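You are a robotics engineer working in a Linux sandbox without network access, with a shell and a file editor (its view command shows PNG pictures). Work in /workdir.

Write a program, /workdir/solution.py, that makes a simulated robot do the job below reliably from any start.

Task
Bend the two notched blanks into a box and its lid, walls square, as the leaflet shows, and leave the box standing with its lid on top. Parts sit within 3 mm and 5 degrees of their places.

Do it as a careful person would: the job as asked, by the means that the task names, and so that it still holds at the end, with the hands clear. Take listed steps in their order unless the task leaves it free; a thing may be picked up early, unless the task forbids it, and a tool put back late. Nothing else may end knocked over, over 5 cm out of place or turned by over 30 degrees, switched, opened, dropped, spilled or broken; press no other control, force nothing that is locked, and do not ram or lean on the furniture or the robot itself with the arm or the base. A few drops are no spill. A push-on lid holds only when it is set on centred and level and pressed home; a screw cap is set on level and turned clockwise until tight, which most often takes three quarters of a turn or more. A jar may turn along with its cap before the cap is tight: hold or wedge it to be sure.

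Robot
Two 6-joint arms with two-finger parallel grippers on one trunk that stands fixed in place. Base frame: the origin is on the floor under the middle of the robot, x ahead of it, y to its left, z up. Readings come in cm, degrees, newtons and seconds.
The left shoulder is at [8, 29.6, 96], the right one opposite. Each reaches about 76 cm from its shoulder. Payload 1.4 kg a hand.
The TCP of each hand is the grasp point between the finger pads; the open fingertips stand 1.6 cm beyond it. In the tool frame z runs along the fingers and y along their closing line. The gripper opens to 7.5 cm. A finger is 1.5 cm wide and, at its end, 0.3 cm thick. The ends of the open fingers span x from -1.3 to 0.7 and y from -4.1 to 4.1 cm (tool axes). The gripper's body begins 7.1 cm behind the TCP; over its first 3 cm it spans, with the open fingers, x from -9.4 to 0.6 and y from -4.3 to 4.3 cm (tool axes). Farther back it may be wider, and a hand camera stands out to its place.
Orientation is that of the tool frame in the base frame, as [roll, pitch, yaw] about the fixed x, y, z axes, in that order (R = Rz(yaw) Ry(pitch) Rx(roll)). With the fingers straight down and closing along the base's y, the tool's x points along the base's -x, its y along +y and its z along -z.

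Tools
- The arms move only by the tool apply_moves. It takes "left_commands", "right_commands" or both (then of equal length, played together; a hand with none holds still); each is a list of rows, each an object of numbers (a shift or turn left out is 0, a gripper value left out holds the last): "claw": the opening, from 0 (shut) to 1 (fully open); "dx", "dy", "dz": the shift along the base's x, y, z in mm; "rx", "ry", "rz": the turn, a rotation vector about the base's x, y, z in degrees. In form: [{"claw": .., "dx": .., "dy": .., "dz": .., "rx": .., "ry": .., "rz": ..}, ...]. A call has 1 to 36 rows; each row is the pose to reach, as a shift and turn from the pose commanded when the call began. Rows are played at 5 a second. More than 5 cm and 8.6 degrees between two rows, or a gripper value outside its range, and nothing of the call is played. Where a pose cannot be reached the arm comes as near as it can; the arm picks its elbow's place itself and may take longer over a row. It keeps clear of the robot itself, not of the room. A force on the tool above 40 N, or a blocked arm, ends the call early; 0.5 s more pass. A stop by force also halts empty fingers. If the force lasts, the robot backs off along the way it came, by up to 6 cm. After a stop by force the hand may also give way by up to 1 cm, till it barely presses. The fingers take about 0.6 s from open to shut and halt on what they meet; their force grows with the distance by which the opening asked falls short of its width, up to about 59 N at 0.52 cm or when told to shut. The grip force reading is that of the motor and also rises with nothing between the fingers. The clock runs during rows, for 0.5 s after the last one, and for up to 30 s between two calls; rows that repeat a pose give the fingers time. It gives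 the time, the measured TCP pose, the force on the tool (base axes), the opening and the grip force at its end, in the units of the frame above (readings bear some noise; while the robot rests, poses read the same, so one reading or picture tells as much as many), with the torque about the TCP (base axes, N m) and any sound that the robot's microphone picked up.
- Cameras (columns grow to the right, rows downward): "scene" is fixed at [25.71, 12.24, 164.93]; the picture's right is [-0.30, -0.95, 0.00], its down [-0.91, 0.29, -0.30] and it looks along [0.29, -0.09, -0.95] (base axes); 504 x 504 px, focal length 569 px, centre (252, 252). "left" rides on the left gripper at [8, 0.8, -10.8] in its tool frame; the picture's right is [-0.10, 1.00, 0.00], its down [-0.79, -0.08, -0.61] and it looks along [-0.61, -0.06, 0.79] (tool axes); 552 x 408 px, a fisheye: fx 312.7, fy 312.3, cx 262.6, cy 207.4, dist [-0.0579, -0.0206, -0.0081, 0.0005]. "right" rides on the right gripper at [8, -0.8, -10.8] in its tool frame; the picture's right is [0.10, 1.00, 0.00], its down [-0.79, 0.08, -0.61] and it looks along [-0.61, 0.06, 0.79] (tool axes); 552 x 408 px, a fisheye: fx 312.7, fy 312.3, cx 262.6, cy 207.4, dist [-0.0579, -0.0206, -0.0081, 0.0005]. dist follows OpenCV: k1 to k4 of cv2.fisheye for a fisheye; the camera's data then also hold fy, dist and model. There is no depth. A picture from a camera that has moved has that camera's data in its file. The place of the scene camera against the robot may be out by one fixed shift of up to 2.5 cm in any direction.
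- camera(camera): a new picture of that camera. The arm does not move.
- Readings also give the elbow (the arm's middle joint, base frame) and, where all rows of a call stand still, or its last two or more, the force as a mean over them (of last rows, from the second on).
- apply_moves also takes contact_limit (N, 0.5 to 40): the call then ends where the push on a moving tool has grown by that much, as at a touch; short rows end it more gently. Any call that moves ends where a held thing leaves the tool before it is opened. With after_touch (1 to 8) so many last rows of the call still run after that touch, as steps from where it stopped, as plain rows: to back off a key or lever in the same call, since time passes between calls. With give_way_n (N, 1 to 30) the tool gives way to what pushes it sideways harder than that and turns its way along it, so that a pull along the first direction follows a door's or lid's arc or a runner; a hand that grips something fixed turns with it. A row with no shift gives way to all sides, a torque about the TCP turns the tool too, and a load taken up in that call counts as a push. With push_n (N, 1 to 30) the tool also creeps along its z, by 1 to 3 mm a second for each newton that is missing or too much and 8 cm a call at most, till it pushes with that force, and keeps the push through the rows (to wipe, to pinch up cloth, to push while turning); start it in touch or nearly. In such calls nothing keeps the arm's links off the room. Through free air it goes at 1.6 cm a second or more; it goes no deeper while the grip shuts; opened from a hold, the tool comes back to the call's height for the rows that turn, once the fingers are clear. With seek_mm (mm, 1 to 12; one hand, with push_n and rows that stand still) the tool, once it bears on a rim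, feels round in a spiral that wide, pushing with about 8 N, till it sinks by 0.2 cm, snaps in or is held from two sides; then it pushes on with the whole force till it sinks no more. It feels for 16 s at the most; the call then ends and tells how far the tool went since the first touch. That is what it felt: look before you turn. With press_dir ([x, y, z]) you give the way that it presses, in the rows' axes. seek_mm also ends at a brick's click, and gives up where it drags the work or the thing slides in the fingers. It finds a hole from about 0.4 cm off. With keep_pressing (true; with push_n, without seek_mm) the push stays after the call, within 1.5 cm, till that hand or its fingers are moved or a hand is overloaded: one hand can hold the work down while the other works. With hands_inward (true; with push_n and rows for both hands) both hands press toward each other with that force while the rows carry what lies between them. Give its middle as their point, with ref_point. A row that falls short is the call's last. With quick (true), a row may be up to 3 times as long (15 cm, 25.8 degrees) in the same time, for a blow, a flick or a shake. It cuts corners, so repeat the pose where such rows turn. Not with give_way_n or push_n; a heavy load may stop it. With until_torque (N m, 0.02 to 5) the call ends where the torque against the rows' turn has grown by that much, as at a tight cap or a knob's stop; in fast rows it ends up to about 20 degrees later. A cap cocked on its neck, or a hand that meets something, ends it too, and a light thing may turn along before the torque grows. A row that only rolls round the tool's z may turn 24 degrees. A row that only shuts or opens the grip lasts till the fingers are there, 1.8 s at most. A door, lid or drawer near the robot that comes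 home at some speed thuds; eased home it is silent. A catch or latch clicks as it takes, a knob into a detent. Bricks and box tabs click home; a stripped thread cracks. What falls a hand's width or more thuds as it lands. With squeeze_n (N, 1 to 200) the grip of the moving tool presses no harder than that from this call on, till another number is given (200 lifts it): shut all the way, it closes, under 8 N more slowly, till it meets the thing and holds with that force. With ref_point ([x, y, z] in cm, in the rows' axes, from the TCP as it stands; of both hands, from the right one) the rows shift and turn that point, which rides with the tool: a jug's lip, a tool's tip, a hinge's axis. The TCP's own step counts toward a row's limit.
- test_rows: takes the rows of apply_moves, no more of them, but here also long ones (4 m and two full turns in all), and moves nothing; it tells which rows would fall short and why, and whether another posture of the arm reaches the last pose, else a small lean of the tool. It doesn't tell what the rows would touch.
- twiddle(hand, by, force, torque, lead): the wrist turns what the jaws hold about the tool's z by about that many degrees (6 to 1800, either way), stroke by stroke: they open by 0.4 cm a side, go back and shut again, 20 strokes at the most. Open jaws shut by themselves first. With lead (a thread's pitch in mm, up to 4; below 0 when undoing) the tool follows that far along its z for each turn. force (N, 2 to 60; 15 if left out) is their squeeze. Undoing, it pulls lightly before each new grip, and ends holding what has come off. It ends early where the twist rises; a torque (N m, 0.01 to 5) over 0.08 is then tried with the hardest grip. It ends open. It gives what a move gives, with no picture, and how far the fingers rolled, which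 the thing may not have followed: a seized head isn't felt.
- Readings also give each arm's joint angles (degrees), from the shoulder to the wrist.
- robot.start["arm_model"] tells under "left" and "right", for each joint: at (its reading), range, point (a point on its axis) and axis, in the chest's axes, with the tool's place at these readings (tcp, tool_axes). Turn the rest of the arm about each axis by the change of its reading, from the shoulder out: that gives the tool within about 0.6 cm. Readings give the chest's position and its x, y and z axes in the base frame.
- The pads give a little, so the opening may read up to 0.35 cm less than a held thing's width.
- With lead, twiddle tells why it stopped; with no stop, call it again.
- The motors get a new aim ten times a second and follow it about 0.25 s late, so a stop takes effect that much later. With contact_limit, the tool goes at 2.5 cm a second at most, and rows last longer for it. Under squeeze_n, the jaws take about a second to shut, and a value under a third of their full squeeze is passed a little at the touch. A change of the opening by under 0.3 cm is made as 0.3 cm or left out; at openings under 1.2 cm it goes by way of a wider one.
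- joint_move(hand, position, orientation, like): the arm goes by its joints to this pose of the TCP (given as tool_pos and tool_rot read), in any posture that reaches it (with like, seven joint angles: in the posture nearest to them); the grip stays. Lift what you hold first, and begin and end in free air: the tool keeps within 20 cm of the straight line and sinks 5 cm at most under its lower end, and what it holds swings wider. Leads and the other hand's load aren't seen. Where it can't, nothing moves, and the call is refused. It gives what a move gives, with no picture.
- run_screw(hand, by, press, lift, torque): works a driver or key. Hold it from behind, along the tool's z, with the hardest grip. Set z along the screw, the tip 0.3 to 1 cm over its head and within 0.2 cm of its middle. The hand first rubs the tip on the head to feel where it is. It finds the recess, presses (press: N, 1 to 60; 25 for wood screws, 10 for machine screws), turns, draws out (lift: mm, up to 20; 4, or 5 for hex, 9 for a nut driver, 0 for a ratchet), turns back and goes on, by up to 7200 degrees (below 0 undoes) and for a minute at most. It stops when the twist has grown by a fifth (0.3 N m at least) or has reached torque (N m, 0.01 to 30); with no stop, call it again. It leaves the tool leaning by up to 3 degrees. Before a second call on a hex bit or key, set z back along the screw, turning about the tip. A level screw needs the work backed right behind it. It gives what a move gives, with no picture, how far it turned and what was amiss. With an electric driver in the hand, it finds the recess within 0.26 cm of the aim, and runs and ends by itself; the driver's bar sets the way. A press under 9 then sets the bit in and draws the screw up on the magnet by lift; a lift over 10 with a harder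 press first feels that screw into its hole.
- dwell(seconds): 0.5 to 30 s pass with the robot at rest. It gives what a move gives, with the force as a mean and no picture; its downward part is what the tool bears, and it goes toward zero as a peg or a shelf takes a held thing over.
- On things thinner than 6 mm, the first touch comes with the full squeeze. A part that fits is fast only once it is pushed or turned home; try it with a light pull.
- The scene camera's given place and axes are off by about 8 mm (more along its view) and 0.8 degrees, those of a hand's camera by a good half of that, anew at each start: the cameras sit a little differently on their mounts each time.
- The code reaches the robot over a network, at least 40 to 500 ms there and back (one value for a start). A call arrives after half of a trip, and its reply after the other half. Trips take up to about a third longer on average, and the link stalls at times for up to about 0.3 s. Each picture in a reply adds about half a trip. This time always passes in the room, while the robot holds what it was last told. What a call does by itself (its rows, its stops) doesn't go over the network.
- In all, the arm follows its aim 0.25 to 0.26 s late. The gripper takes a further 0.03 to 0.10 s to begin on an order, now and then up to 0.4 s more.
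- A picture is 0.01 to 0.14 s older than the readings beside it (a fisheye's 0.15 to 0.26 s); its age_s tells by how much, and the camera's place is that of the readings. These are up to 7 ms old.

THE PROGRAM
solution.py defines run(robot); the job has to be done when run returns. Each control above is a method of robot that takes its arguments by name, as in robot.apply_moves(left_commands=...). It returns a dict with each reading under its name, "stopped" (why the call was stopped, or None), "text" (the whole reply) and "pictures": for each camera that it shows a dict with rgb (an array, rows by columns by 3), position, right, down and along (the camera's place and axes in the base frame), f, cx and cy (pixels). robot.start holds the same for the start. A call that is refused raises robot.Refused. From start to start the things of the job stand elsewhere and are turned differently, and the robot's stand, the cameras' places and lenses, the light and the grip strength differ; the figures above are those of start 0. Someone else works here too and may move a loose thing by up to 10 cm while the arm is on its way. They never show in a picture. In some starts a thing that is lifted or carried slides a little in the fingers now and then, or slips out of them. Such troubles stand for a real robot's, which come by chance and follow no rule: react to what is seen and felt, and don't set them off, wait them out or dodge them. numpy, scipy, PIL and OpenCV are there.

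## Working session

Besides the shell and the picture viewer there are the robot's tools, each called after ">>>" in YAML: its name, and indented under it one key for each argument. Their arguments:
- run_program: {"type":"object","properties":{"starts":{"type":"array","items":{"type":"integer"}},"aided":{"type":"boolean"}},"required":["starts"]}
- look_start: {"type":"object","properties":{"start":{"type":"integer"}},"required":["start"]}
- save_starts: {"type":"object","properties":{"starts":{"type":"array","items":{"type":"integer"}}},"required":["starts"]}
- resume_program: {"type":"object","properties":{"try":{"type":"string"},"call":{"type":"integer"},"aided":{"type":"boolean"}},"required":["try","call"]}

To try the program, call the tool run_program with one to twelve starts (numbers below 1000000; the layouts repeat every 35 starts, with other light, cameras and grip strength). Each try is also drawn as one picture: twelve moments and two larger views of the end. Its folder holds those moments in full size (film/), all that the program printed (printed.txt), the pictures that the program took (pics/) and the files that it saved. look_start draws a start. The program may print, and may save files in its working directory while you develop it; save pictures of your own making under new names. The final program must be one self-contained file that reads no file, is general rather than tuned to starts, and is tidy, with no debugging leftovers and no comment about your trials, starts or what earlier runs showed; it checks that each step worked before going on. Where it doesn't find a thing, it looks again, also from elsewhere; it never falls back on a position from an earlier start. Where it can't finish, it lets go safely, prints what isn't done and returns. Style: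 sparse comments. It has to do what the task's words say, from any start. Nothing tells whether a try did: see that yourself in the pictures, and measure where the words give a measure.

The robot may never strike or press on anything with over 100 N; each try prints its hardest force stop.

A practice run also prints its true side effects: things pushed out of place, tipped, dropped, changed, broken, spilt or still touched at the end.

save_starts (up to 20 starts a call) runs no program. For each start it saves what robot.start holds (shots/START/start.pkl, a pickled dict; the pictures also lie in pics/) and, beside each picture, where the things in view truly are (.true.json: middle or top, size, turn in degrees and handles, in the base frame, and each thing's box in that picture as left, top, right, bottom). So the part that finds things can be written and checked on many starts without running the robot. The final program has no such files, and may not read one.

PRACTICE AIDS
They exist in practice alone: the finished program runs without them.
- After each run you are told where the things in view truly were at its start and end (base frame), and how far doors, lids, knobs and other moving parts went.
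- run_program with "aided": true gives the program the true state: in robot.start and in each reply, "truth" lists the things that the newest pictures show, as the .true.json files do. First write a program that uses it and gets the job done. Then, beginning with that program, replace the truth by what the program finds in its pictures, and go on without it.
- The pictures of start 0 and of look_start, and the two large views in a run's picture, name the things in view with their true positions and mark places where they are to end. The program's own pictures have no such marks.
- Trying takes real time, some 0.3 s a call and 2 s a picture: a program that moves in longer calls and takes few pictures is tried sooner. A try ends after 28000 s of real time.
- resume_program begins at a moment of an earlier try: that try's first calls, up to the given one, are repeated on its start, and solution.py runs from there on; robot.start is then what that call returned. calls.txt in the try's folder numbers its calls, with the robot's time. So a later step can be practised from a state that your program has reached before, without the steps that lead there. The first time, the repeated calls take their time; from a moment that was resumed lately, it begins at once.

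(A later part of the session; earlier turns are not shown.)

```bash
cd /workdir; cat src/f_plan.py
```

```text
# ---------------------------------------------------------------- planning

FINGER_SKIN = np.array([(x, s * y, z) for z in np.r_[1.56:0:-0.25, -0.3:-3.6:-0.4] for s in (-1, 1)
                        for x, y in np.linspace(*finger_corners(z), int(3.2 - 1.1 * min(z, 1)))])
PUSHED_TO = (90, 62, 90, 62)  # the jaws finish the long walls
HALFWAY = (72, 35, 72, 35)  # a low wall takes much force, which no one posture of the hand bears all the way
Touch = namedtuple("Touch", "angle lever hold stray")


class Push:
    """One or many fingertip strokes on a flap. A row of `form` holds the tool's lean about x and y, its yaw,
    how far it turns with the flap, and the touching point's place from the hinge and along it."""

    def __init__(self, tray, flap, form):
        self.tray, self.flap, self.form = tray, flap, form
        self.bias, self.reached = np.zeros(3), tray.angles[flap]
        x, y, yaw, self.follow, self.radius, self.along = form.T
        self.R = (turn(x, y) @ turn(z=yaw) @ DOWN)[..., :3, :3]
        low, now = tray.wall < 3, min(tray.angles[flap], PUSHED_TO[flap])
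        staged = low and min(now, tray.angles[flap - 2]) < HALFWAY[flap] - 15
        self.end = HALFWAY[flap] if staged else PUSHED_TO[flap]
        self.sweep = min(now, PUSHED_TO[flap] - 15), max(now, self.end)
        self.heavy = low and (flap in LONG or not staged)
        ends = FINGER_SKIN[FINGER_SKIN[:, 2] > TIP]
        low = np.exp(-self.axes(30)[2] @ self.turned(30) @ (ends - TIP_MIDDLE).T / 0.15)
        self.tip = low @ ends / low.sum(-1, keepdims=True)

    def axes(self, angle):
        way, face = (v[self.flap] for v in self.tray.axes(np.full(4, angle)))
        return np.stack([way, HINGE[self.flap % 2], face])

    def turned(self, angle):
        return rot(HINGE[self.flap] * (self.follow * angle)[..., None]) @ self.R

    def touch(self, r, u, h, tilt=5, slack=0.2):
        """From the fingers' points in the flap's axes: the lowest height over the flap; the lever of that touch,
        should the hand tilt so far toward the hinge; and how far the fingers can slide before they slip off."""
        wall, span = self.tray.wall, self.tray.span[self.flap]
        h = np.where((r > -0.15) & (r < wall + 0.1) & (np.abs(u) < span + 0.1), h, 9)
        lever = np.take_along_axis(r, (h + np.radians(tilt) * r).argmin(-1)[..., None], -1)[..., 0]
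        hold = np.where(h < h.min(-1, keepdims=True) + slack, np.minimum(wall - r, span - np.abs(u)), -1).max(-1)
        return h.min(-1), np.maximum(lever, 0.3 * wall), hold

    def contact(self, angle, tilt=5, slack=0.2):
        r, u, h = np.moveaxis(self.axes(angle) @ self.turned(angle) @ (FINGER_SKIN.T - self.tip[..., None]), -2, 0)
        return self.touch(r + self.radius[..., None], u + self.along[..., None], h, tilt, slack)

    def pose(self, angle, off=0 * UP):
        place = np.stack([self.radius, self.along, SHEET / 2 - self.contact(angle)[0]], -1) + off
        tip = self.tray.reach[self.flap] * OUTWARD[self.flap] + place @ self.axes(angle)
        return self.tray.pose @ frame(tip, self.turned(angle)) @ frame(-self.tip)

    def normal(self, angle):
        """Against the push, which keeps a downward part so that the blank stays on its block."""
        return self.tray.pose[:3, :3] @ self.axes(min(angle, 82))[2]

    def needed(self, angle):
        return self.force_at(self.contact(angle)[1])

    def force_at(self, lever):
        return self.tray.torque[self.flap] / lever

    def progress(self, T):
        """The flap's angle under a tool at T, its lever and foothold, and how far the tip has strayed."""
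        P = apply(inv(self.tray.pose) @ T, np.vstack([FINGER_SKIN, self.tip])) - self.tray.reach[self.flap] * OUTWARD[self.flap]
        polar = P @ OUTWARD[self.flap] - 1j * P[:, 2]
        on = (abs(polar) > 0.45 * self.tray.wall) & (abs(polar) < self.tray.wall + 0.2) & (abs(P @ HINGE[self.flap]) < self.tray.span[self.flap] + 0.2)
        angle = max(np.degrees(np.angle(polar[on]).max(initial=-1)), self.reached - 5)
        r, u, h = self.axes(angle) @ P.T
        height, lever, hold = self.touch(r, u, h, slack=0.33)
        return Touch(angle, lever, hold if height < 0.4 else -1, vec(r[-1] - self.radius, u[-1] - self.along, 0))


def rate_pushes(world, arm, push):
    """The cost of each stroke, and the arm's spheres along it."""
    tray, flap = push.tray, push.flap
    others, costs, bodies = sheet_solids(tray, flap) + [block_solid(tray)], [], []
    for angle in np.linspace(*push.sweep, 3):
        T, force, axes = push.pose(angle), np.minimum(push.needed(angle), 60), push.axes(angle) @ tray.pose[:3, :3].T
        q, room = arm.solve(T)
        lead, K = arm.yielding(q, -force[:, None] * axes[2]), axes @ arm.stiffness(q) @ axes.T
        room = np.minimum(room, np.minimum(q + lead - arm.limits[:, 0], arm.limits[:, 1] - q - lead).min(-1))
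        spheres = arm_spheres(arm, q, 0)
        cost = (norm(lead) / 22) ** 2 + 4 * lack(room - 2, 10) + 6 * lack(world.room(spheres, tray) - 0.3, 1.8)
        cost += 6 * lack((distance(arm_spheres(arm, q + lead, 0)[0], [TRUNK]) - spheres[1]).min(1) - 0.3, 1.8)
        cost += 2 * lack(distance(spheres[0][:, 6:FINGERS.stop], others).min(1) + 0.1, 0.5)
        cost += (K[:, :2, 2] / K[:, 2:, 2]) ** 2 @ vec(3, 1.5) * (1.3 - angle / 90)  # a wrong force makes the tip slide
        cost += sum(0.4 * (tray.wall / push.contact(angle, tilt)[1]) ** 2 for tilt in (0, 8, 16))
        cost += 6 * lack(push.contact(angle, slack=0.03)[2], 0.35)
        costs.append(cost + (force / 17) ** 2 + 12 * lack(push.contact(angle)[2], 0.35 + 0.2 * tray.wall))
        bodies.append(spheres[0])
    cost = (np.max(costs, 0) + np.mean(costs, 0)) / 2 + 0.3 * (push.along / 3) ** 2
    # Under a heavy load a fingertip digs in if it stands upright on the sheet or leans far over sideways.
    x, y, _ = np.stack([push.axes(angle)[2] @ push.turned(angle) for angle in np.linspace(*push.sweep, 9)]).T
    digging = 12 * lack(np.hypot(np.minimum(x + 0.15, 0), y), 0.36) + 60 * np.maximum(abs(y) - 0.4, 0) ** 2
    cost += digging.max(1) * push.heavy + (12 + 10 * push.heavy) * np.maximum(x + 0.05, 0).max(1)
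    return cost, np.stack(bodies, 1), spheres[1]


def plan_pushes(world, arm, tray, flap):
    """Good strokes for each of five places along the flap, by random search and refinement."""
    rng, count = world.rng, 8000
    lean = 68 * rng.random(count) ** 0.6 * np.exp(2j * np.pi * rng.random(count))
    places = np.linspace(-1, 1, 5) * min(tray.span[flap] - 1.3, 4.5)
    forms = np.c_[lean.real, lean.imag, rng.uniform(-180, 180, count), rng.uniform(-0.1, 0.8, count),
                  tray.wall - rng.uniform(0.3, 1, count), rng.choice(places, count)]
    kept = []
    for scale in (1, 0.6, 0.3):
        push = Push(tray, flap, forms)
        forms = forms[np.min([arm.solve(push.pose(a))[1] for a in push.sweep], 0) > 1]
        if len(forms):
            cost, bodies, radii = rate_pushes(world, arm, Push(tray, flap, forms))
            best = [k for place in places for k in [k for k in np.argsort(cost) if forms[k, 5] == place][:16]]
            kept += [(cost[k], forms[k], bodies[k], radii) for k in best]
            forms = np.repeat(forms[best], 15, 0)
            forms = forms + scale * vec(7, 7, 14, 0.12, 0.12, 0) * rng.standard_normal(forms.shape)
    return sorted(kept, key=lambda row: row[0])


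def plan_fold(world, tray, flaps):
    """A stroke for each hand, on opposite flaps and in line, so that the two hold the blank for each other."""
    best, (left, right) = (60,), world.rig.arms
    for a, b in (flaps, flaps[::-1]):
        theirs = plan_pushes(world, right, tray, b)
        for cost, form, body, radii in plan_pushes(world, left, tray, a):
            some = [row for row in theirs if row[1][5] == form[5] and cost + row[0] < best[0]]
            if some:
                bodies = np.stack([row[2] for row in some])
                free = np.min([apart((bodies[:, k], radii), (body[k], radii)) for k in range(3)], 0)
                total = cost + np.array([row[0] for row in some]) + 5 * lack(free - 0.6, 2.5)
                if total.min() < best[0]:
                    best = (total.min(), {left: Push(tray, a, form), right: Push(tray, b, some[total.argmin()][1])})
                    why = (float(cost), float(some[total.argmin()][0]), float(free[total.argmin()]))  # dev
    if len(best) == 1:
        raise Trouble(f"no clear way to bend the walls of the {tray.name}")
    note('plan', tray.name, np.array(why).round(1), *[f"{p.flap} {p.form.round(1).tolist()} N {p.needed(0):.0f}/{p.needed(p.end):.0f} lead {[int(norm(a.yielding(a.solve(p.pose(t))[0], p.needed(t) * p.normal(t)))) for t in p.sweep]}" for a, p in best[1].items()])  # dev
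    return best[1]


def rate_poses(world, arm, T, touched, limit=40):
    """The cost of poses of the open hand, by the joints' room and the arm's distance from things."""
    q, room = arm.solve(T)
    cost = 4 * lack(room - 2, 20)
    some = cost < limit
    cost[some] += 6 * lack(world.room(arm_spheres(arm, q[some], 7.5), touched) - 0.3, 1.8)
    return cost


def grips_on(tray, from_rim, depth, places=(-1, 0, 1), most_lean=40):
    """Grips across the long walls, in the tray's frame, and what each costs by itself."""
    x, lean, way = (v.ravel() for v in np.meshgrid(places, np.arange(-most_lean, most_lean + 1, 8), (0, 180)))
    grips = tray.face(from_rim) @ shift(x, 0, -depth) @ turn(y=lean) @ turn(z=way) @ DOWN @ frame(-TIP_MIDDLE)
    beyond_view = apply(inv(grips), tray.hull())[..., 0].max(-1) - 9
    return grips, (lean / 35) ** 2 + (x / 4) ** 2 + (np.maximum(beyond_view, 0) / 2.5) ** 2


def carrying_grips(tray, from_rim, places=(-1, 0, 1)):
    """Grips whose fingertips are near the floor, where the walls are stiff."""
    return grips_on(tray, from_rim, tray.grip_depth if from_rim else 1.4, places)


def rate_visits(world, arm, tray, poses, grips):
    """The cost of coming down to each grip at each pose of the tray."""
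    T = np.reshape(poses, (-1, 1, 4, 4)) @ grips
    return np.maximum(rate_poses(world, arm, T, tray), 4 * lack(arm.solve(shift(z=tray.wall + 2.5) @ T)[1] - 2, 20))


def cheapest(costs, what):
    if not np.size(costs) or np.min(costs) > 30:
        raise Trouble(f"no clear way to {what}")
    note('  cheapest', what, float(np.min(costs)))  # dev
    return np.unravel_index(np.argmin(costs), np.shape(costs))


def plan_visit(world, tray, grips, cost):
    """The empty hand and the one of these grips that are easiest."""
    costs = [cost + rate_visits(world, arm, tray, tray.pose, grips)[0] + 99 * (world.load(arm) is not None) for arm in world.rig.arms]
    i, k = cheapest(costs, f"reach the {tray.name}")
    return world.rig.arms[i], grips[k]


def plan_slewing(world, tray):
    """How to turn a block crosswise, or back home once its blank is folded: the hand, its grip, and a move sideways,
    a turn and another move sideways. Moved lengthwise, the blank would leave its block behind."""
    headings = vec(heading(tray.home)) if tray.folded else np.arange(70, 111, 10.0)
    turns = (np.r_[headings, headings + 180] - heading(tray.pose) + 180) % 360 - 180
    before, by, after = (v.reshape(-1, 1) for v in np.meshgrid(np.arange(-6, 6.1, 1.5), turns[abs(turns) < 125], np.arange(-6, 6.1, 1.5)))
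    part = np.arange(-1, 8) / 6
    ways = tray.pose @ shift(y=before * (part >= 0)) @ turn(z=by * np.clip(part, 0, 1)) @ shift(y=after * (part > 1))
    (x, y), goals, others = tray.reach[:2], ways[:, -1], world.solids([tray])
    foot = cuboid((-x, x), (-y, y), (-tray.block_height,) * 2)[::4]
    outline = np.vstack([tray.points(tray.angles)[::12], tray.hull()[::2], foot])
    cost = 6 * lack(distance(apply(ways[:, 1:], outline), others).min((1, 2)) - 0.2, 1.3)
    cost += 3 * lack(world.bareness(apply(goals, foot)), 2).mean(1) + ((before / 5) ** 2 + (after / 5) ** 2 + (by / 100) ** 2)[:, 0]
    if tray.folded:
        cost += (norm((goals - tray.home)[:, :2, 3]) / 2) ** 2
    else:
        hands = np.vstack([cuboid((s * (x + 1), s * (x + 3.5 + out)), (-y, y), (z, z))[::4]
                           for s in (-1, 1) for out, z in ((0, -tray.wall), (3, 1.5))])
        cost += 5 * lack(distance(apply(goals, hands), others).min(1) + 0.5, 3) + 4 * lack(world.bareness(apply(goals, hands)), 1.5).mean(1)
        cost += ((abs(heading(tray.pose) + by[:, 0]) - 90) / 22) ** 2
    some = np.argsort(cost)[:150]
    grips, grip_cost = grips_on(tray, False, tray.grip_depth, (0,))
    costs = [cost[some, None] + grip_cost + 99 * (world.load(arm) is not None)
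             + rate_visits(world, arm, tray, ways[some][:, [0, 1, 4, 7, 8]], grips).reshape(len(some), 5, -1).max(1) for arm in world.rig.arms]
    i, j, k = cheapest(costs, f"turn the block of the {tray.name}")
    note('slew', world.rig.arms[i].side, tray.name, float(before[some[j], 0]), float(by[some[j], 0]), float(after[some[j], 0]), float(cost[some[j]]))  # dev
    return world.rig.arms[i], grips[k], (shift(y=before[some[j], 0]), turn(z=by[some[j], 0]), shift(y=after[some[j], 0]))


def plan_tipping(world, tray):
    """For a tray on its side: the hand, its grip from floor to rim, and the tray's pose when leant over."""
    up = np.sign(tray.pose[2, 1])
    top, foot = shift(0, vec(up, -up) * tray.reach[LEFT], -tray.wall / 2)
    grips, cost = grips_on(tray, False, tray.grip_depth)
    grips = top @ turn(x=-90 * up) @ grips
    leant = shift(z=0.4 * tray.wall + 0.6) @ tray.pose @ foot @ turn(x=vec(-58, 58)) @ inv(foot)
    landing = apply(leant @ top, cuboid((-6, 6), (0, 2 * up), (0, 0))) * (1, 1, 0) + UP * world.bench
    free = np.minimum(world.bareness(landing) + 1, distance(landing, world.solids([tray])))
    cost = cost + 8 * lack(np.maximum(free, 0), 3).max(-1)[:, None]
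    costs = [cost + rate_visits(world, arm, tray, tray.pose, grips) + rate_poses(world, arm, leant[:, None] @ grips, tray)
             + 99 * (world.load(arm) is not None) for arm in world.rig.arms]
    i, j, k = cheapest(costs, f"tip the {tray.name} over")
    return world.rig.arms[i], grips[k], leant[j]


def plan_shoving(world, tray):
    """The hand, its pose behind one end of the tray, and the shift that pushes the tray to a freer place."""
    end, far, lean, way = (v.ravel() for v in np.meshgrid((-1, 1), (5, 8, 11, 14), np.arange(-30, 31, 10), (0, 180)))
    ahead, others = -end[:, None] * unit(tray.pose[:3, 0] * (1, 1, 0)), world.solids([tray])
    tips = apply(tray.pose, np.c_[end * tray.reach[FAR], 0 * end, 0 * end - tray.wall / 2]) - 1.8 * ahead - 0.3 * UP
    starts = frame(tips) @ turn(z=heading(tray.pose)) @ turn(y=lean) @ turn(z=way) @ DOWN @ frame(-TIP_MIDDLE)
    moves = frame(np.linspace(0, 1, 5)[:, None, None] * (far[:, None] + 1) * ahead)
    hulls = apply(moves @ tray.pose, tray.hull())
    free = distance(hulls, others)
    cost = 3 * np.maximum(free[0].min(-1) - free.min((0, 2)) - 0.3, 0) * (free.min((0, 2)) < 0) + (far / 12) ** 2 + (lean / 35) ** 2
    cost += 10 * lack(np.maximum(np.minimum(free[-1], world.bareness(hulls[-1])), 0), 3.5).mean(-1)
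    costs = []
    for arm in world.rig.arms:
        q, room = arm.solve(moves @ starts)
        clear = np.minimum(world.room(arm_spheres(arm, q, 1.5), carried=tray).min(0), world.room(arm_spheres(arm, q[0], 1.5)))
        costs.append(cost + 4 * lack(room.min(0) - 2, 20) + 6 * lack(np.maximum(clear, 0.1 * clear), 1.2) + 99 * (world.load(arm) is not None))
    i, k = cheapest(costs, f"push the {tray.name} free")
    return world.rig.arms[i], starts[k], moves[-1, k]


def hemmed_in(world, tray):
    try:
        plan_tipping(world, tray) if tray.on_side else plan_visit(world, tray, *carrying_grips(tray, tray.rim_up))
    except Trouble:
        return True
    return False


def standing(world, tray, rim_up):
    return shift(z=world.bench + SHEET / 2 + (0 if rim_up else tray.wall)) @ turn(x=180 * rim_up)


def rate_carrying(world, tray, goals):
    """The cost, by arm, goal and grip, of moving the tray with the same side up; and the grips."""
    if tray.holder is not None:
        grips = inv(tray.seat)[None]
        return [rate_visits(world, arm, tray, goals, grips) + 99 * (arm is not tray.holder) for arm in world.rig.arms], grips
    grips, cost = carrying_grips(tray, tray.rim_up)
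    return [cost + rate_visits(world, arm, tray, tray.pose, grips) + rate_visits(world, arm, tray, goals, grips) for arm in world.rig.arms], grips


def free_spots(world, tray, rim_up):
    """Poses in which the tray could stand on the bench, with their costs."""
    x, y, yaw = (v.ravel() for v in np.meshgrid(np.arange(22, 60, 2.0), np.arange(-20, 42, 2.0), np.arange(-90, 90, 15)))
    spots = shift(x, y) @ turn(z=yaw) @ standing(world, tray, rim_up)
    cost = 6 * lack(world.margin(apply(spots, tray.hull()[::4])).min(-1) - 1.5, 5) + ((x - 38) / 25) ** 2 + ((y - 8) / 25) ** 2
    chosen = []
    for k in np.argsort(cost)[:3000]:
        if cost[k] < 8 and len(chosen) < 40 and all(np.hypot(x[k] - x[j], y[k] - y[j]) + abs(yaw[k] - yaw[j]) / 8 > 5 for j in chosen):
            chosen.append(k)
    return np.concatenate([spots[chosen], spots[chosen] @ turn(z=180)]), np.tile(cost[chosen], 2)


def plan_carrying(world, tray):
    """The hand, its grip, and a spot to stand the tray on, the same side up."""
    spots, cost = free_spots(world, tray, tray.rim_up)
    costs, grips = rate_carrying(world, tray, spots)
    i, j, k = cheapest(np.array(costs) + cost[:, None], f"set the {tray.name} down")
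    return world.rig.arms[i], grips[k], spots[j]


def lid_seat(box_pose, box):
    return box_pose @ turn(x=180) @ shift(z=box.wall + SHEET / 2)


# The lid's way onto the box: its roll, pitch and yaw, and its low corner's offset and depth below the rim.
APPROACH = ((12, 5, 1.5, 1, 6.5, -3), (12, 5, 1.5, 1.5, 3.5, -1.6), (12, 5, 1.5, 0.5, 0.5, -0.8))
ENTRY = ((12, 5, 1.5, 0.5, 0.5, 0.65), (12, 5, 1.5, -0.6, 0.4, 0.65), (12, 0, 1, -0.9, 0.2, 0.7), (12, 0, 0, -1, -0.6, 0.7),
         (0, 0, 0, -1, -1.1, 0.9))


def lid_way(lid, grip, side):
    """Those poses, from the lid's seat, with the low corner at the camera's end of the lid."""
    end = np.sign(apply(grip, (8, 0, -10.8))[0])
    corner = vec(end * lid.reach[FAR], side * lid.reach[LEFT], -lid.wall)
    roll, pitch, yaw, x, y, depth = np.array(APPROACH + ENTRY).T
    return shift(corner[0] + end * x, corner[1] + side * y, -depth) @ turn(-side * roll, end * pitch, -end * side * yaw) @ frame(-corner)


def rate_covering(world, box_poses):
    """The cost of putting the lid on, by arm, side of its low corner, pose of the box and grip; and the grips."""
    seats = lid_seat(box_poses, world.box)
    costs, grips = rate_carrying(world, world.lid, seats)
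    ways = np.array([[lid_way(world.lid, grip, side)[[0, 2, -1]] @ grip for grip in grips] for side in (-1, 1)])
    hands = seats[:, None, None] @ ways[:, None]
    return np.array([cost + 4 * lack(arm.solve(hands)[1].min(-1) - 2, 15) for arm, cost in zip(world.rig.arms, costs)]), grips


def plan_covering(world):
    """The hand, its grip on the lid, the way round that the lid goes on, and its poses on the way."""
    costs, grips = rate_covering(world, world.box.pose @ BOTH_WAYS)
    i, side, way, k = cheapest(costs, "carry the lid to the box")
    return world.rig.arms[i], grips[k], BOTH_WAYS[way], lid_way(world.lid, grips[k], 2 * side - 1)


def plan_turn(world, tray):
    """How one hand passes the tray to the other, which sets it down the other way up: the giver, its grip,
    the tray's pose at the meeting, the taker's grip, and the spot."""
    from_rim = tray.rim_up
    spots, spot_cost = free_spots(world, tray, not from_rim)
    if tray is world.box and len(spots):
        covering = rate_covering(world, spots)[0].min((0, 1, 3))
        spot_cost = spot_cost + np.tile(np.minimum(covering.reshape(2, -1).min(0), 10), 2)
    cheapest(spot_cost, f"set the {tray.name} down")
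    gives, give_cost = carrying_grips(tray, from_rim) if tray.holder is None else (inv(tray.seat)[None], np.zeros(1))
    takes, take_cost = carrying_grips(tray, not from_rim, np.arange(-5, 5.1))
    rng, plans, costs = world.rng, [], []
    for giver in [tray.holder] if tray.holder else world.rig.arms:
        taker = world.rig.other(giver)
        picking = give_cost + (0 if tray.holder else rate_visits(world, giver, tray, tray.pose, gives)[0])
        setting = take_cost + spot_cost[:, None] + rate_visits(world, taker, tray, spots, takes)
        g, t = (rng.choice(len(c), 60000, p=np.exp(c.min() - c) / np.exp(c.min() - c).sum()) for c in (picking / 1.5, setting.min(0) / 1.5))
        meet = frame(rng.uniform((26, -10, world.bench + 9), (46, 20, world.bench + 24), (60000, 3)), Rotation.random(60000, rng).as_matrix())
        for scale in (1, 0.5, 0.25):
            poses = meet @ gives[g], meet @ takes[t], meet @ takes[t] @ shift(z=-6)
            cost = picking[g] + setting.min(0)[t] + (meet[:, 2, 3] - world.bench) / 8
            cost += 2 * lack(np.maximum(world.margin(meet[:, :3, 3] * (1, 1, 0) + UP * world.bench), 0), 8)
            cost += sum(4 * lack(arm.solve(T)[1] - 2, 25) for arm, T in zip((giver, taker, taker), poses))
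            some = np.argsort(cost)[:400]
            mine, theirs = (arm_spheres(arm, arm.solve(T[some])[0], 7.5) for arm, T in zip((giver, taker), poses))
            gap = np.array([apart((a, mine[1]), (b, theirs[1])) for a, b in zip(mine[0], theirs[0])])
            cost = cost[some] + 8 * lack(gap - 0.8, 1.8) + sum(4 * lack(world.room(s, carried=tray) - 1, 3) for s in (mine, theirs))
            best = some[np.argsort(cost)[:40]]
            plans.append((giver, gives[g[best[0]]], meet[best[0]], takes[t[best[0]]], spots[setting[:, t[best[0]]].argmin()]))
            costs.append(cost.min())
            g, t = np.repeat(g[best], 60), np.repeat(t[best], 60)
            meet = nudge(np.repeat(meet[best], 60, 0), scale * vec(12, 12, 12, 3, 3, 3) * rng.standard_normal((2400, 6)))
    return plans[cheapest(costs, f"turn the {tray.name} over")[0]]
```

```bash
cd /workdir; cat src/e_world.py
```

```text
# ---------------------------------------------------------------- what is where

JOINT_ERROR = vec(1.0, 1.4, 1.6, 3.0, 1.7, 2.7)
LOCAL_ERROR = vec(0.4, 0.4, 0.3, 0.1, 0.1, 0.13)


def hand_spheres(gap):
    """Centres and radii in the tool frame; the fingers come first."""
    rows = [(x, s * (gap / 2 + y), z, 0.05 * (1.5 - z)) for z in (1.5, 0.5, -0.7, -2, -3.8, -5.8) for s in (-1, 1)
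            for x, y in np.linspace(*finger_corners(z), 3)]
    rows += [(x, y, -8.4, 2.0) for x in (-0.8, -4.4, -8.1) for y in (-3.3, 0, 3.3)]
    rows += [(-4.4, 0, z, 3.3) for z in (-11.5, -14.5, -17.5)]
    rows += [(1.5, 0, -12, 1.2), (4.5, 0, -12, 1.2), (8.7, 0, -11.7, 2.6)]
    return np.array(rows)[:, :3], np.array(rows)[:, 3]


FINGERS = slice(0, 36)
TRUNK = shift(z=45.5), vec(15.7, 45, 40)


def arm_spheres(arm, q, gap, load=None):
    T, points, axes = arm.chain(q)
    centres, radii = hand_spheres(gap)
    if load is not None:
        centres, radii = np.vstack([centres, apply(load.seat, load.hull())]), np.r_[radii, np.full(64, 0.5)]
    shoulder, elbow, wrist, motor = (points[..., i, :] for i in (1, 2, 3, 4))
    links = [motor, motor + 2.2 * unit(motor - apply(T, (-4.4, 0, -16.7))), wrist, (motor + wrist) / 2]
    links += [wrist + t * (elbow - wrist) for t in (0.2, 0.4, 0.6, 0.8, 1)] + [(shoulder + elbow) / 2]
    return np.concatenate([apply(T, centres), np.stack(links, -2)], -2), np.r_[radii, 3.6, 3.6, 4.3, 3.6, 3.8, 3.8, 3.8, 4, 5, 4.5]


def apart(a, b):
    """The least distance between two sets of spheres, for each set in the stack `a`."""
    d = cdist(a[0].reshape(-1, 3), b[0]).reshape(a[0].shape[:-1] + (-1,))
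    return (d - a[1][:, None] - b[1]).min((-1, -2))


def distance(P, solids):
    d = np.full(P.shape[:-1], 99.0)
    for T, half in solids:
        q = np.abs((P - T[:3, 3]) @ T[:3, :3]) - half
        d = np.minimum(d, norm(np.maximum(q, 0)) + np.minimum(q.max(-1), 0))
    return d


def sheet_solids(tray, but=None):
    return [(frame(c, np.stack([unit(a), unit(b), unit(np.cross(a, b))], 1)), vec(norm(a), norm(b), SHEET / 2))
            for i, (c, a, b) in enumerate(placed(tray.pose, tray.plates(tray.angles))) if i - 1 != but]


def outer_solid(tray):
    return tray.pose @ shift(z=-tray.wall / 2), vec(*tray.reach[:2], tray.wall / 2)


def block_solid(tray):
    return tray.block @ shift(z=-tray.block_height / 2 - 0.05), vec(tray.reach[0] - 0.1, tray.reach[1] - 0.1, tray.block_height / 2)


class World:
    """The parts' poses and the arms' errors, kept by one Kalman filter."""

    def __init__(self, rig):
        self.rig, self.rng = rig, np.random.default_rng(1)
        self.box, self.lid = self.trays = Tray("box", 14.0, 5.36, 3.6, 4.4), Tray("lid", 14.4, 5.85, 2.2, 3.0)
        self.slot = {rig.left: 0, rig.right: 12, self.box: 24, self.lid: 34}
        self.spread = np.diag(np.r_[JOINT_ERROR, LOCAL_ERROR, JOINT_ERROR, LOCAL_ERROR, np.ones(20)] ** 2)
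        for tray in self.trays:
            self.forget(self.part(tray, 6, 4), 0.1)
        self.baulk = self.bare = None

    @property
    def known(self):
        return [tray for tray in self.trays if tray.seat is not None]

    @property
    def bench(self):
        return np.mean([tray.block[2, 3] - tray.block_height - SHEET / 2 for tray in self.known] or [76])

    @property
    def covered(self):
        """Whether the lid lies over the box."""
        both = len(self.known) == 2 and self.lid.holder is None and self.box.holder is None
        return both and norm((self.lid.pose - self.box.pose)[:2, 3]) < 2

    def load(self, arm):
        return next((tray for tray in self.trays if tray.holder is arm), None)

    def part(self, tray, first=0, count=10):
        return np.arange(count) + self.slot[tray] + first

    def forget(self, i, doubt):
        self.spread[i, :] = self.spread[:, i] = 0
        self.spread[i, i] = np.square(doubt)

    def loosen(self, tray, tilt=0.0, yaw=0.0, xy=0.0, z=0.0):
        i = self.part(tray, 0, 6)
        self.spread[i, i] += vec(tilt, tilt, yaw, xy, xy, z) ** 2

    def place(self, tray, T, tilt, yaw, xy, z):
        tray.pose = T
        self.forget(self.part(tray, 0, 6), vec(tilt, tilt, yaw, xy, xy, z))

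    def hand_over(self, tray, arm):
        """From now on the tray rides in this hand, or with None rests where it is."""
        T = tray.pose
        tray.vacated, tray.holder = tray.block, arm
        self.place(tray, T, 2, 2, 0.5, 0.5)
        for flap in LONG:
            self.swing(tray, flap, 90, 1)

    def swing(self, tray, flap, angle, doubt):
        tray.angles[flap] = np.clip(angle, 0, 92)
        self.forget(self.part(tray, 6 + flap, 1), doubt)

    def unsettle(self, arm, fresh=False):
        """Under a changing load the joints' play shifts the hand unread."""
        i = self.part(arm, 6, 6)
        if fresh:
            arm.local = np.zeros(6)
            self.forget(i, LOCAL_ERROR)
        else:
            self.spread[i, i] += vec(0.7, 0.7, 0.7, 0.3, 0.3, 0.3) ** 2

    def flap_doubt(self, tray):
        return np.sqrt(np.diag(self.spread)[self.part(tray, 6, 4)])

    def picture(self, camera):
        return View(self.rig.robot.camera(camera=camera)["pictures"][camera])

    def view(self, arm):
        """A new picture of this hand's camera, posed in the true frame, with the robot masked out."""
        view = self.picture(arm.side)
        arm.reading = view.pose @ inv(arm.given_mount)
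        d, i = between(arm.seen_at, arm.reading), self.part(arm, 6, 6)
        lasting = np.exp(-norm(d[3:]) / 12 - norm(d[:3]) / 35)
        arm.seen_at, arm.local = arm.reading, arm.local * lasting
        self.spread[i, :] *= lasting
        self.spread[:, i] *= lasting
        self.spread[i, i] += (1 - lasting ** 2) * LOCAL_ERROR ** 2
        view.pose = arm.pose @ arm.mount
        view.hide([apply(inv(arm.mount), P) for P in gripper_pieces(arm.gap)], 3)
        other = self.rig.other(arm)
        centres, radii = arm_spheres(other, other.joints, other.gap)
        balls = centres[FINGERS.stop:, None] + radii[FINGERS.stop:, None, None] * unit(cuboid((-1, 1), (-1, 1), (-1, 1)))
        view.hide([apply(inv(view.pose), P) for P in [apply(other.pose, P) for P in gripper_pieces(other.gap)] + list(balls)], 6)
        return view

    def screens(self, tray):
        """Whatever else may hide this tray's edges."""
        plates = [p for other in self.known for p in placed(other.block, other.block_plates())]
        return plates + [p for other in self.known if other is not tray for p in placed(other.pose, other.plates(other.angles))]

    def relative(self, arm, tray):
        """How the filter's state changes the tray as this arm's hand sees it."""
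        H, origin = np.zeros((10, len(self.spread))), tray.pose[:3, 3]
        H[:, self.part(tray)] = np.eye(10)
        for each, sign in [(arm, -1)] + [(tray.holder, 1)] * (tray.holder is not None):
            T, points, axes = each.chain(each.joints)
            points, axes = np.vstack([points] + [T[:3, 3]] * 3), np.vstack([axes, np.eye(3)])
            H[:6, self.part(each, 0, 9)] += sign * np.c_[axes, np.radians(np.cross(axes, origin - points))].T
            H[3:6, self.part(each, 9, 3)] += sign * np.eye(3)
        return H

    def doubt(self, arm, tray):
        H = self.relative(arm, tray)
        return float(np.sqrt(np.trace((H @ self.spread @ H.T)[3:6, 3:6])))

    def match(self, arm, view, tray):
        """The best fit of the tray's edges to this view, within the doubt about its pose."""
        view.pose = arm.pose @ arm.mount
        H, others = self.relative(arm, tray), self.screens(tray)
        S = H @ self.spread @ H.T + 1e-6 * np.eye(10)
        fits = [fit_tray(view, tray, S, others, x) for x in [np.zeros(10)] + rough_fits(view, tray, S, others)]
        if self.flap_doubt(tray).max() > 4:
            x = swung_flaps(view, tray, max(fits).change, self.flap_doubt(tray), others)
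            fits.append(fit_tray(view, tray, S, others, x, (3, 2, 2, 1.5)))
        return max(fits), H, S

    def observe(self, arm, view, tray, least=0.0):
        """Corrects the state by the tray's edges in this view; tells whether they were found."""
        fit, H, S = self.match(arm, view, tray)
        keep(side=arm.side, name=tray.name, cam=view.pose, T=tray.pose, angles=tray.angles, S=S, x=fit.change, others=self.screens(tray), share=fit.share, count=fit.count, hidden=cv2.imencode('.png', view.clear_to)[1])  # dev
        note('  see', arm.side[0], tray.name, int(100 * fit.share), fit.count, 'chi', round(fit.change @ inv(S) @ fit.change), fit.change[:6].round(1).tolist(), (tray.angles + fit.change[6:]).round().astype(int).tolist())  # dev
        if fit.share < max(least, 0.62 if tray.angles[LONG].min() > 80 else 0.72) or fit.count < 40 or fit.change @ inv(S) @ fit.change > 80:
            return False
        gain = self.spread @ H.T @ inv(S)
        self.spread = self.spread - gain @ (S - inv(inv(S) + fit.information)) @ gain.T
        self.spread = (self.spread + self.spread.T) / 2
        d = gain @ fit.change
        for each in self.known:
            each.pose, each.angles = nudge(each.pose, d[self.part(each)]), np.minimum(each.angles + d[self.part(each, 6, 4)], 92)
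        for each in self.rig.arms:
            each.offsets, each.local = each.offsets + d[self.part(each, 0, 6)], each.local + d[self.part(each, 6, 6)]
        return True

    def look(self, arm, tray):
        return self.observe(arm, self.view(arm), tray)

    def choose(self, views, tray, poses, doubts, least, merit=0.0):
        """Puts the tray at the one of these poses that fits the views (arm: view) best, if that fits well."""
        before, merits = (tray.seat, self.spread.copy()), []
        for T in poses:
            self.place(tray, T, *doubts)
            fits = [self.match(arm, view, tray)[0] for arm, view in views.items()]
            merits.append(sum(fit.merit for fit in fits) * any(fit.share >= least for fit in fits))
        if len(merits) > 1: note('  choose', np.array(merits).round())  # dev
        if max(merits, default=0) > max(merit, 0):
            self.place(tray, poses[np.argmax(merits)], *doubts)
            if any([self.observe(arm, view, tray, least) for arm, view in views.items()]):
                return True
        tray.seat, self.spread = before
        return False

    def find(self, arm, view, tray):
        """Searches the whole view for a tray that lies on its block; tells whether it is there."""
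        view.pose = arm.pose @ arm.mount
        poses = search(view, tray, self.bench + tray.block_height)
        if tray.seat is not None:
            poses = [T @ BOTH_WAYS[int(T[:3, 0] @ tray.pose[:3, 0] < 0)] for T in poses if norm((T - tray.pose)[:2, 3]) < 16]
        if tray is self.box and self.lid.seat is not None and self.lid.holder is None:
            poses = [T for T in poses if norm((T - self.lid.pose)[:2, 3]) > 3]
        return self.choose({arm: view}, tray, poses, (0.2, 4, 2, 2), 0.78)

    def fallen_poses(self, views, tray, spread):
        """Likely poses of a folded tray that may have come to rest in any way, about so far from its last place."""
        rng, count, half = self.rng, 60000, vec(*tray.reach[:2], tray.wall / 2)
        last, outline = tray.block if tray.seat is None else tray.pose, cuboid((-1, 1), (-1, 1), (-1, 1))
        outline = outline[(np.abs(outline) == 1).sum(1) > 1] * half
        others = [other for other in self.known if other is not tray]
        foreign = [solid for other in others for solid in (block_solid(other), outer_solid(other))]
        solids = foreign + [block_solid(tray)] + self.solids(self.trays)
        ground = shift(*last[:2, 3], self.bench)
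        tins = [np.clip((np.median(sample(view.warmth, view.project(apply(ground, cuboid((-16, 4), (-14, 14), (0, 0)))))) - view.warmth - 0.16)
                        / 0.08, -1, 1) for view in views]

        def often(share):
            return rng.random(count) < share

        T = turn(z=heading(last) + rng.normal(0, 45, count)) @ turn(y=rng.normal(0, 15, count) * often(0.4))
        T = T @ turn(x=np.where(often(0.4), rng.uniform(0, 180, count), 90 * often(0.25)))
        T = shift(*rng.normal(0, spread, (2, count)), np.abs(T[:, 2, :3]) @ half + rng.uniform(0, 5, count) * often(0.25)) @ ground @ T
        T = T[:, None]
        for reach, kept in ((9, 1500), (7, 500), (5, 200), (3, 100), (2, 50), (1, 50), (1, 50)):
            flat = T.reshape(-1, 4, 4)
            score = np.mean([rate_outlines(view, edge_maps(view, reach), tin, half, flat) for view, tin in zip(views, tins)], 0)
            P = apply(flat, outline)
            clear = np.minimum(distance(P, solids), P[..., 2] - self.bench).min(1)
            score -= 15 * np.maximum(np.abs(clear) - 0.1 * reach - 0.2, 0) + 10 * np.maximum(0.3 - distance(flat[:, :3, 3], foreign), 0)
            score = score.reshape(T.shape[:2])
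            order = np.argsort(-score.max(1))[:kept]
            best, score = T[order, score[order].argmax(1)], score[order].max(1)
            T = nudge(best[:, None], (0.03 + 0.06 * reach) * vec(9, 9, 9, 1, 1, 1) * rng.standard_normal((kept, 15000 // kept, 6)))
            T[:, 0] = best
        poses = []
        for P, s in zip(best, score):
            if s > score[0] - 4 and all(cdist(apply(P, outline), apply(Q, outline)).min(1).max() > 1 for Q in poses):
                poses.append(P)
                note('  fallen?', float(s), P[:3, 3].round(1), round(heading(P)), round(slant(P)))  # dev
        return [P @ turn(x=180 * over) @ shift(z=tray.wall / 2) for P in poses[:3] for over in (0, 1)]

    def find_fallen(self, views, more, tray, spread):
        """Searches for a tray that has left its block, also in more views from before; tells whether it is found."""
        poses = self.fallen_poses(more + list(views.values()), tray, spread)
        if tray is self.lid and self.box.seat is not None and self.box.holder is None and self.box.rim_up:
            poses.append(lid_seat(self.box.pose, self.box))
        found = self.choose(views, tray, poses, (5, 4, 0.7, 0.7), 0.65)
        tray.side_known &= not found
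        return found

    def find_baulk(self, views):
        """The front foot of the dark timber behind the blanks; tells whether it was seen."""
        x, yaw, y = np.meshgrid(np.arange(40, 80, 0.25), np.arange(-10, 10.1, 1), np.arange(-22, 30, 1.0), indexing="ij")
        x, scores = x - y * np.tan(np.radians(yaw)), []
        for view in views:
            u = [view.project(np.stack([x + dx, y, 0 * y + self.bench], -1)) for dx in (-0.7, 0.7, 4)]
            before, foot, face = (sample(np.log(view.grey + 10), v) for v in u)
            seen = np.all([view.shows(v) for v in u], 0)
            scores.append((np.clip(before - np.maximum(foot, face), 0, 1) * seen).sum(-1) / (seen.sum(-1) + 6))
        k = np.unravel_index(np.sum(scores, 0).argmax(), x.shape[:2])
        note('baulk', np.array([s[k] for s in scores]), float(x[k][22]), float(yaw[k][0]))  # dev
        if max(score[k] for score in scores) > 0.25:
            self.baulk = shift(x[k][22] - 0.5, 0, self.bench) @ turn(z=yaw[k][0])
        return self.baulk is not None

    def find_room(self, views):
        """A map of how far each place on the bench is from anything that doesn't look like bare bench."""
        P = np.stack(np.meshgrid(np.arange(10, 70, 0.5), np.arange(-40, 50, 0.5), [self.bench], indexing="ij"), -1)[:, :, 0]
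        off = distance(P, [block_solid(tray) for tray in self.known])
        bare = (off < 4) | (self.bare is not None and self.bare > 0)
        for view in views:
            u = view.project(P)
            seen = view.shows(u)
            around = seen & (off > 3) & (off < 9)
            if around.sum() > 200:
                light, warmth = np.log(sample(view.grey, u) + 10), sample(view.warmth, u)
                bare |= seen & (np.abs(light - np.median(light[around])) < 0.28) & (np.abs(warmth - np.median(warmth[around])) < 0.13)
        bare = cv2.medianBlur(bare.astype("u1"), 3)
        self.bare = cv2.distanceTransform(np.pad(bare[1:-1, 1:-1], 1), cv2.DIST_L2, 5) / 2

    def bareness(self, P):
        return sample(self.bare, (P[..., 1::-1] - (-40, 10)) * 2, 1, 0)

    def margin(self, P):
        """How far these points are from anything else on the bench."""
        return np.minimum(self.bareness(P), distance(P, self.solids([tray for tray in self.known if tray.holder])))

    def solids(self, but=()):
        fixed = [TRUNK]
        if self.baulk is not None:
            fixed += [(self.baulk @ shift(15, 0, 4.5), vec(15, 70, 4.5)),
                      (self.baulk @ shift(1.6, 0, 9) @ turn(y=16) @ shift(10, 0, 15), vec(10, 70, 15))]
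        for tray in self.known:
            fixed += [block_solid(tray)] * (tray not in but or tray.vacated is not None) + sheet_solids(tray) * (tray not in but)
        return fixed

    def room(self, spheres, touched=None, carried=None):
        """The free distance around an arm; its fingers may be at the `touched` tray."""
        P, radii = spheres
        d = np.minimum(distance(P, self.solids((touched, carried))), P[..., 2] - self.bench - np.where(radii > 1, 1.0, -0.8))
        if touched is not None and touched.holder is None:
            body = P[..., FINGERS.stop:, :]
            d[..., FINGERS.stop:] = np.minimum(d[..., FINGERS.stop:], distance(body, sheet_solids(touched) + [block_solid(touched)]))
        return (d - radii).min(-1)
```

```bash
cd /workdir; cat src/d_tray.py | head -120; cat src/b_arm.py
```

```text
# ---------------------------------------------------------------- the blanks

SHEET = 0.07
FAR, LEFT, NEAR, RIGHT = range(4)
LONG, ENDS = [LEFT, RIGHT], [NEAR, FAR]
OUTWARD = np.array([(1, 0, 0), (0, 1, 0), (-1, 0, 0), (0, -1, 0)], float)
HINGE = np.cross(UP, OUTWARD)


class Tray:
    """A blank: its floor is the x-y plane of `pose`, and its four flaps fold toward -z."""

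    def __init__(self, name, length, width, wall, block_height):
        self.name, self.wall, self.block_height = name, wall, block_height
        self.reach = vec(length, width, length, width) / 2
        self.span = vec(width, length, width, length) / 2
        self.angles = np.zeros(4)
        self.seat = self.holder = self.vacated = self.home = None
        self.resting = None  # the end flap that lies on the block, after the blank has shifted along it
        self.side_known, self.formed = True, False
        self.torque = 6.8 * self.span  # N cm that bend each flap, about
        self.bearable = np.minimum(2.4 * self.span * wall, 33)  # newtons; pressed harder, a fingertip digs in
        self.grip_depth = 0.4 + 0.6 * wall
        rows = []
        for i, span in enumerate(self.span):
            for u in np.arange(0.25 - span, span - 0.2, 0.25):
                rows += [(i, u, wall, 0), (i, u, 0, 2)]
            rows += [(i, s * span, r, s) for r in np.arange(0.3, wall - 0.15, 0.2) for s in (-1, 1)]
        rows = np.array(sorted(rows, key=lambda row: (row[0], row[3])))
        self.flap, self.u, self.r = rows[:, 0].astype(int), rows[:, 1], rows[:, 2]
        self.kind = rows[:, 3].astype(int)
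        self.edge = 4 * self.flap + self.kind + 1

    @property
    def pose(self):
        return self.seat if self.holder is None else self.holder.pose @ self.seat

    @pose.setter
    def pose(self, T):
        self.seat = T if self.holder is None else inv(self.holder.pose) @ T

    @property
    def folded(self):
        return self.angles.min() > 80

    @property
    def crosswise(self):
        return abs(abs(heading(self.pose)) - 90) < 33

    @property
    def rim_up(self):
        """In a hand: whether its rim would be up with the fingers pointing down."""
        return self.seat[2, 2] < 0 if self.holder is None else self.seat[2, 2] > 0

    @property
    def on_side(self):
        return slant(self.pose) > 60

    @property
    def block(self):
        """The pose of the top of its forming block."""
        return self.pose if self.vacated is None else self.vacated

    def face(self, rim):
        """The frame of its floor or of its rim, with z pointing away from the tray."""
        return shift(z=-self.wall) @ turn(x=180) if rim else np.eye(4)

    def axes(self, angles):
        """Each flap's direction from its hinge, and its outer normal."""
        c, s = np.cos(np.radians(angles))[:, None], np.sin(np.radians(angles))[:, None]
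        return c * OUTWARD - s * UP, s * OUTWARD + c * UP

    def points(self, angles):
        i = self.flap
        return self.reach[i, None] * OUTWARD[i] + self.u[:, None] * HINGE[i] + self.r[:, None] * self.axes(angles)[0][i]

    def plates(self, angles):
        """Middle and half sides of the floor and the flaps."""
        way = self.axes(angles)[0] * self.wall / 2
        return [(0 * UP, self.reach[0] * OUTWARD[0], self.reach[1] * OUTWARD[1])] + [
            (self.reach[i] * OUTWARD[i] + way[i], way[i], self.span[i] * HINGE[i]) for i in range(4)]

    def hull(self):
        """Points all over the folded tray, in its own frame."""
        return cuboid((-self.reach[0], self.reach[0]), (-self.reach[1], self.reach[1]), (-self.wall, 0))

    def block_plates(self):
        x, y, z = (self.reach[0] - 0.1) * OUTWARD[0], (self.reach[1] - 0.1) * OUTWARD[1], UP * (self.block_height / 2 - 0.05)
        middle = -UP * (self.block_height / 2 + 0.05)
        return [(middle + s * n, a, b) for n, a, b in ((x, y, z), (y, x, z), (z, x, y)) for s in (-1, 1)]


def placed(T, plates):
    return [(apply(T, c), T[:3, :3] @ a, T[:3, :3] @ b) for c, a, b in plates]


def blocked(Q, plates, slack):
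    """Which of these points, in camera axes, lie behind one of the plates."""
    hit, distance = np.zeros(len(Q), bool), np.linalg.norm(Q, axis=1)
    for c, a, b in plates:
        n = unit(np.cross(a, b))
        t = (c @ n) / (Q @ n + 1e-9)
        X = t[:, None] * Q - c
        hit |= ((t > 0) & ((1 - t) * distance > 0.35) & (np.abs(X @ unit(a)) < np.linalg.norm(a) + slack)
                & (np.abs(X @ unit(b)) < np.linalg.norm(b) + slack))
    return hit


def visible_edges(view, tray, T, angles, others):
    """The tray's edge samples that the view shows: index, thickness offset, pixel, outward normal."""
    X = inv(view.pose) @ T
    i, kind = tray.flap, tray.kind
    way, face = (v[i] for v in tray.axes(angles))
    fold, side = (kind == 2)[:, None], (np.abs(kind) == 1)[:, None]
    Q = apply(X, tray.points(angles))
    sight = unit(-Q) @ X[:3, :3]
    along = np.where(side, way, HINGE[i])
    outward = np.where(fold, unit(face + UP), np.where(side, kind[:, None] * HINGE[i], way))


# ---------------------------------------------------------------- arms

STIFFNESS = vec(320, 320, 300, 13, 14, 10.4)  # of the motors, N m / rad
FLEX = 0.16  # what the links yield unread, as a share of what the motors yield
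TIP_MIDDLE = vec(0.1, 0, 1.55)
ROW_KEYS = ("rx", "ry", "rz", "dx", "dy", "dz")


class Arm:
    """One arm. `aim` is the commanded pose; `offsets` and `local` take readings to true poses."""

    def __init__(self, rig, side):
        self.rig, self.side = rig, side
        self.sign = 1 if side == "left" else -1
        model = rig.robot.start["arm_model"][side]
        used = norm(np.array(model["axis"])) > 0.5
        chest = frame(rig.state["chest position"], np.array(rig.state["chest axes"], float).T)
        self.zero = np.array(model["at"], float)[used]
        self.limits = np.array(model["range"], float)[used]
        self.points = apply(chest, np.array(model["point"])[used])
        self.axes = unit(np.array(model["axis"], float)[used] @ chest[:3, :3].T)
        self.read()
        self.first = self.aim = self.seen_at = self.reading
        straight = np.r_[self.zero[:4], 90, self.zero[5]]  # `solve` starts from a wrist in the arm's plane
        (self.first, self.points, self.axes), self.zero = self.chain(straight), straight
        self.offsets, self.local = np.zeros(6), np.zeros(6)
        self.mount = self.given_mount = None
        self.adrift = False

    def read(self):
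        s = self.rig.state
        R = Rotation.from_euler("xyz", s[self.side + "_tool_rot"], degrees=True).as_matrix()
        self.reading = frame(s[self.side + "_tool_pos"], R)

    @property
    def gap(self):
        return float(self.rig.state[self.side + "_finger_gap"])

    @property
    def force(self):
        s = self.rig.state
        return np.array(s.get(self.side + "_mean force", s[self.side + "_force"]), float)

    @property
    def lead(self):
        return self.solve(self.aim)[0] - self.solve(self.reading)[0]

    @property
    def joints(self):
        return self.solve(self.reading)[0] + self.offsets - FLEX * self.lead

    @property
    def pose(self):
        return nudge(self.chain(self.joints)[0], self.local)

    def chain(self, q):
        """The tool's pose and each joint's point and axis at these angles."""
        T, points, axes = frame(np.zeros(q.shape[:-1] + (3,))), [], []
        for i, (p, a) in enumerate(zip(self.points, self.axes)):
            points.append(apply(T, p))
            axes.append(T[..., :3, :3] @ a)
            R = rot(a * (q[..., i, None] - self.zero[i]))
            T = T @ frame(p - R @ p, R)
        return T @ self.first, np.stack(points, -2), np.stack(axes, -2)

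    def solve(self, T):
        """Joint angles for a pose, and their least distance from a limit (negative: out of reach)."""
        P, A = self.points, self.axes
        ahead, M = np.cross(A[1], UP), T @ inv(self.first)
        wrist = P[5] + A[5] * ((P[4] - P[5]) @ A[5])
        w = apply(M, wrist) - P[0]
        swing = np.angle((w @ ahead + 1j * (w @ A[1])) / ((wrist - P[0]) @ ahead + 1j * ((wrist - P[0]) @ A[1])))
        back = rot(UP * -np.degrees(swing)[..., None])
        R, w = back @ M[..., :3, :3], (back @ w[..., None])[..., 0]

        def flat(v):
            return v @ ahead + 1j * (v @ UP)

        pitch = -np.angle(flat(R @ A[5]) / flat(A[5]))
        yaw = (np.arcsin(np.clip(R @ A[5] @ A[1], -1, 1)) - np.arcsin(A[5] @ A[1])) * np.sign(np.cross(A[4], A[5]) @ A[1])
        rest = rot(A[4] * -np.degrees(yaw)[..., None]) @ rot(A[1] * -np.degrees(pitch)[..., None]) @ R @ A[4]
        roll = np.arctan2(rest @ np.cross(A[5], A[4]), rest @ A[4])
        upper, fore = flat(P[2] - P[1]), flat(P[3] - P[2])
        span = flat(w) - flat(wrist - P[3]) * np.exp(-1j * pitch) - flat(P[1] - P[0])
        cosine = (abs(span) ** 2 - abs(upper) ** 2 - abs(fore) ** 2) / (2 * abs(upper) * abs(fore))
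        bend = np.arccos(np.clip(cosine, -1, 1))
        elbow = bend + np.angle(fore / upper)
        lift = -np.angle(span / (upper + fore * np.exp(-1j * elbow)))
        q = self.zero + np.degrees(np.stack([swing * A[0, 2], lift, elbow, pitch - lift - elbow, yaw, roll], -1))
        q = (q + 180) % 360 - 180
        room = np.minimum(q - self.limits[:, 0], self.limits[:, 1] - q).min(-1)
        return q, np.minimum(room, np.where(cosine < 1, np.degrees(bend) - 20, -20 * cosine))

    def levers(self, q, at=TIP_MIDDLE):
        """Each joint's torque per newton at this point of the tool."""
        T, points, axes = self.chain(q)
        return np.cross(axes, apply(T, at)[..., None, :] - points) / 100

    def yielding(self, q, force, at=TIP_MIDDLE):
        """How far each joint's aim has to lead for the tool to push with this force."""
        return np.degrees((self.levers(q, at) * force[..., None, :]).sum(-1) / STIFFNESS) * (1 + FLEX)

    def stiffness(self, q):
        """The fingertips' stiffness matrix in N / cm."""
        levers = self.levers(q)
        return inv(100 * (1 + FLEX) * (np.swapaxes(levers, -1, -2) / STIFFNESS) @ levers + 1e-6 * np.eye(3))

    def aims(self, T, force=0 * UP, at=TIP_MIDDLE):
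        """The poses to command for these true poses."""
        q = self.solve(nudge(T, -self.local))[0]
        return self.chain(q - self.offsets + self.yielding(q, force, at))[0]

    def reachable(self, T):
        q, room = self.solve(T)
        return T if room > 2 else self.chain(np.clip(q, self.limits[:, 0] + 2, self.limits[:, 1] - 2))[0]

    def slide(self, T, step=1.0):
        """A straight move through free air."""
        return self.rig.move({self: self.aims(line(self.pose, T, step))})

    def anchor(self):
        """After a stop the commanded pose is only roughly known; a joint move sets it anew."""
        angles = Rotation.from_matrix(self.aim[:3, :3]).as_euler("xyz", degrees=True)
        try:
            self.rig.note_reply(self.rig.robot.joint_move(hand=self.side, position=self.aim[:3, 3].tolist(), orientation=angles.tolist(),
                                                          like=list(self.rig.state[self.side + "_joint angles"])))
            self.adrift = False
        except self.rig.robot.Refused:
            self.aim = self.reading

    def settle(self, T, within=0.07, tries=3):
        """Moves on until the tool is there, as friction leaves it short of its aim."""
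        for _ in range(tries):
            e = between(self.pose, T)
            if np.abs(e[3:]).max() < within and np.abs(e[:3]).max() < 8 * within:
                break
            self.rig.move({self: [nudge(self.aim, 0.8 * e)]})

    def jaws(self, gap, force=200):
        return self.rig.move({self: [self.aim]}, rows=4, gap=gap, squeeze_n=force)


class Rig:
    def __init__(self, robot):
        self.robot = robot
        self.state = dict(robot.start)
        self.left, self.right = self.arms = Arm(self, "left"), Arm(self, "right")

    def other(self, arm):
        return self.right if arm is self.left else self.left

    def note_reply(self, reply):
        self.state = {**{key: value for key, value in self.state.items() if "mean" not in key}, **reply}
        for arm in self.arms:
            arm.read()

    def move(self, paths, step=4.5, rows=1, gap=None, **options):
        """Plays the paths (arm: aims) together; tells whether they ran to their ends."""
        plans = {}
        for arm, path in paths.items():
            plan = plans[arm] = [arm.aim]
            for T in path:
                d = between(plan[-1], arm.reachable(T))
                n = max(int(max(norm(d[:3]) / 8, norm(d[3:]) / step)) + 1, rows)
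                plan += list(nudge(plan[-1], d * np.arange(1, n + 1)[:, None] / n))
        count = max(map(len, plans.values())) + 1
        for first in range(0, count, 36):
            played = {arm: [plan[min(i, len(plan) - 1)] for i in range(first, min(first + 36, count) + 1)] for arm, plan in plans.items()}
            claw = {} if gap is None else {"claw": gap / 7.5}
            commands = {arm.side + "_commands": [dict(zip(ROW_KEYS, (between(arm.aim, T) * (1, 1, 1, 10, 10, 10)).tolist()), **claw)
                                                 for T in poses[1:]] for arm, poses in played.items()}
            reply = self.robot.apply_moves(**commands, **options)
            self.note_reply(reply)
            short = {key.split()[0]: re.search(r"row (\d+)", str(text)) for key, text in reply.items() if "hand out of reach" in key}
            row = min([int(match[1]) for match in short.values() if match], default=min(count - first, 36))
            for arm, poses in played.items():
                arm.aim, arm.adrift = poses[row], arm.adrift or bool(reply["stopped"] or short)
                if reply["stopped"]:
                    arm.aim = arm.reading
                elif arm.side in short:
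                    arm.aim = min(line(poses[row], poses[row - 1], 0.1), key=lambda T: norm(between(T, arm.reading)))
            if reply["stopped"] or short:
                return False
        return True
```

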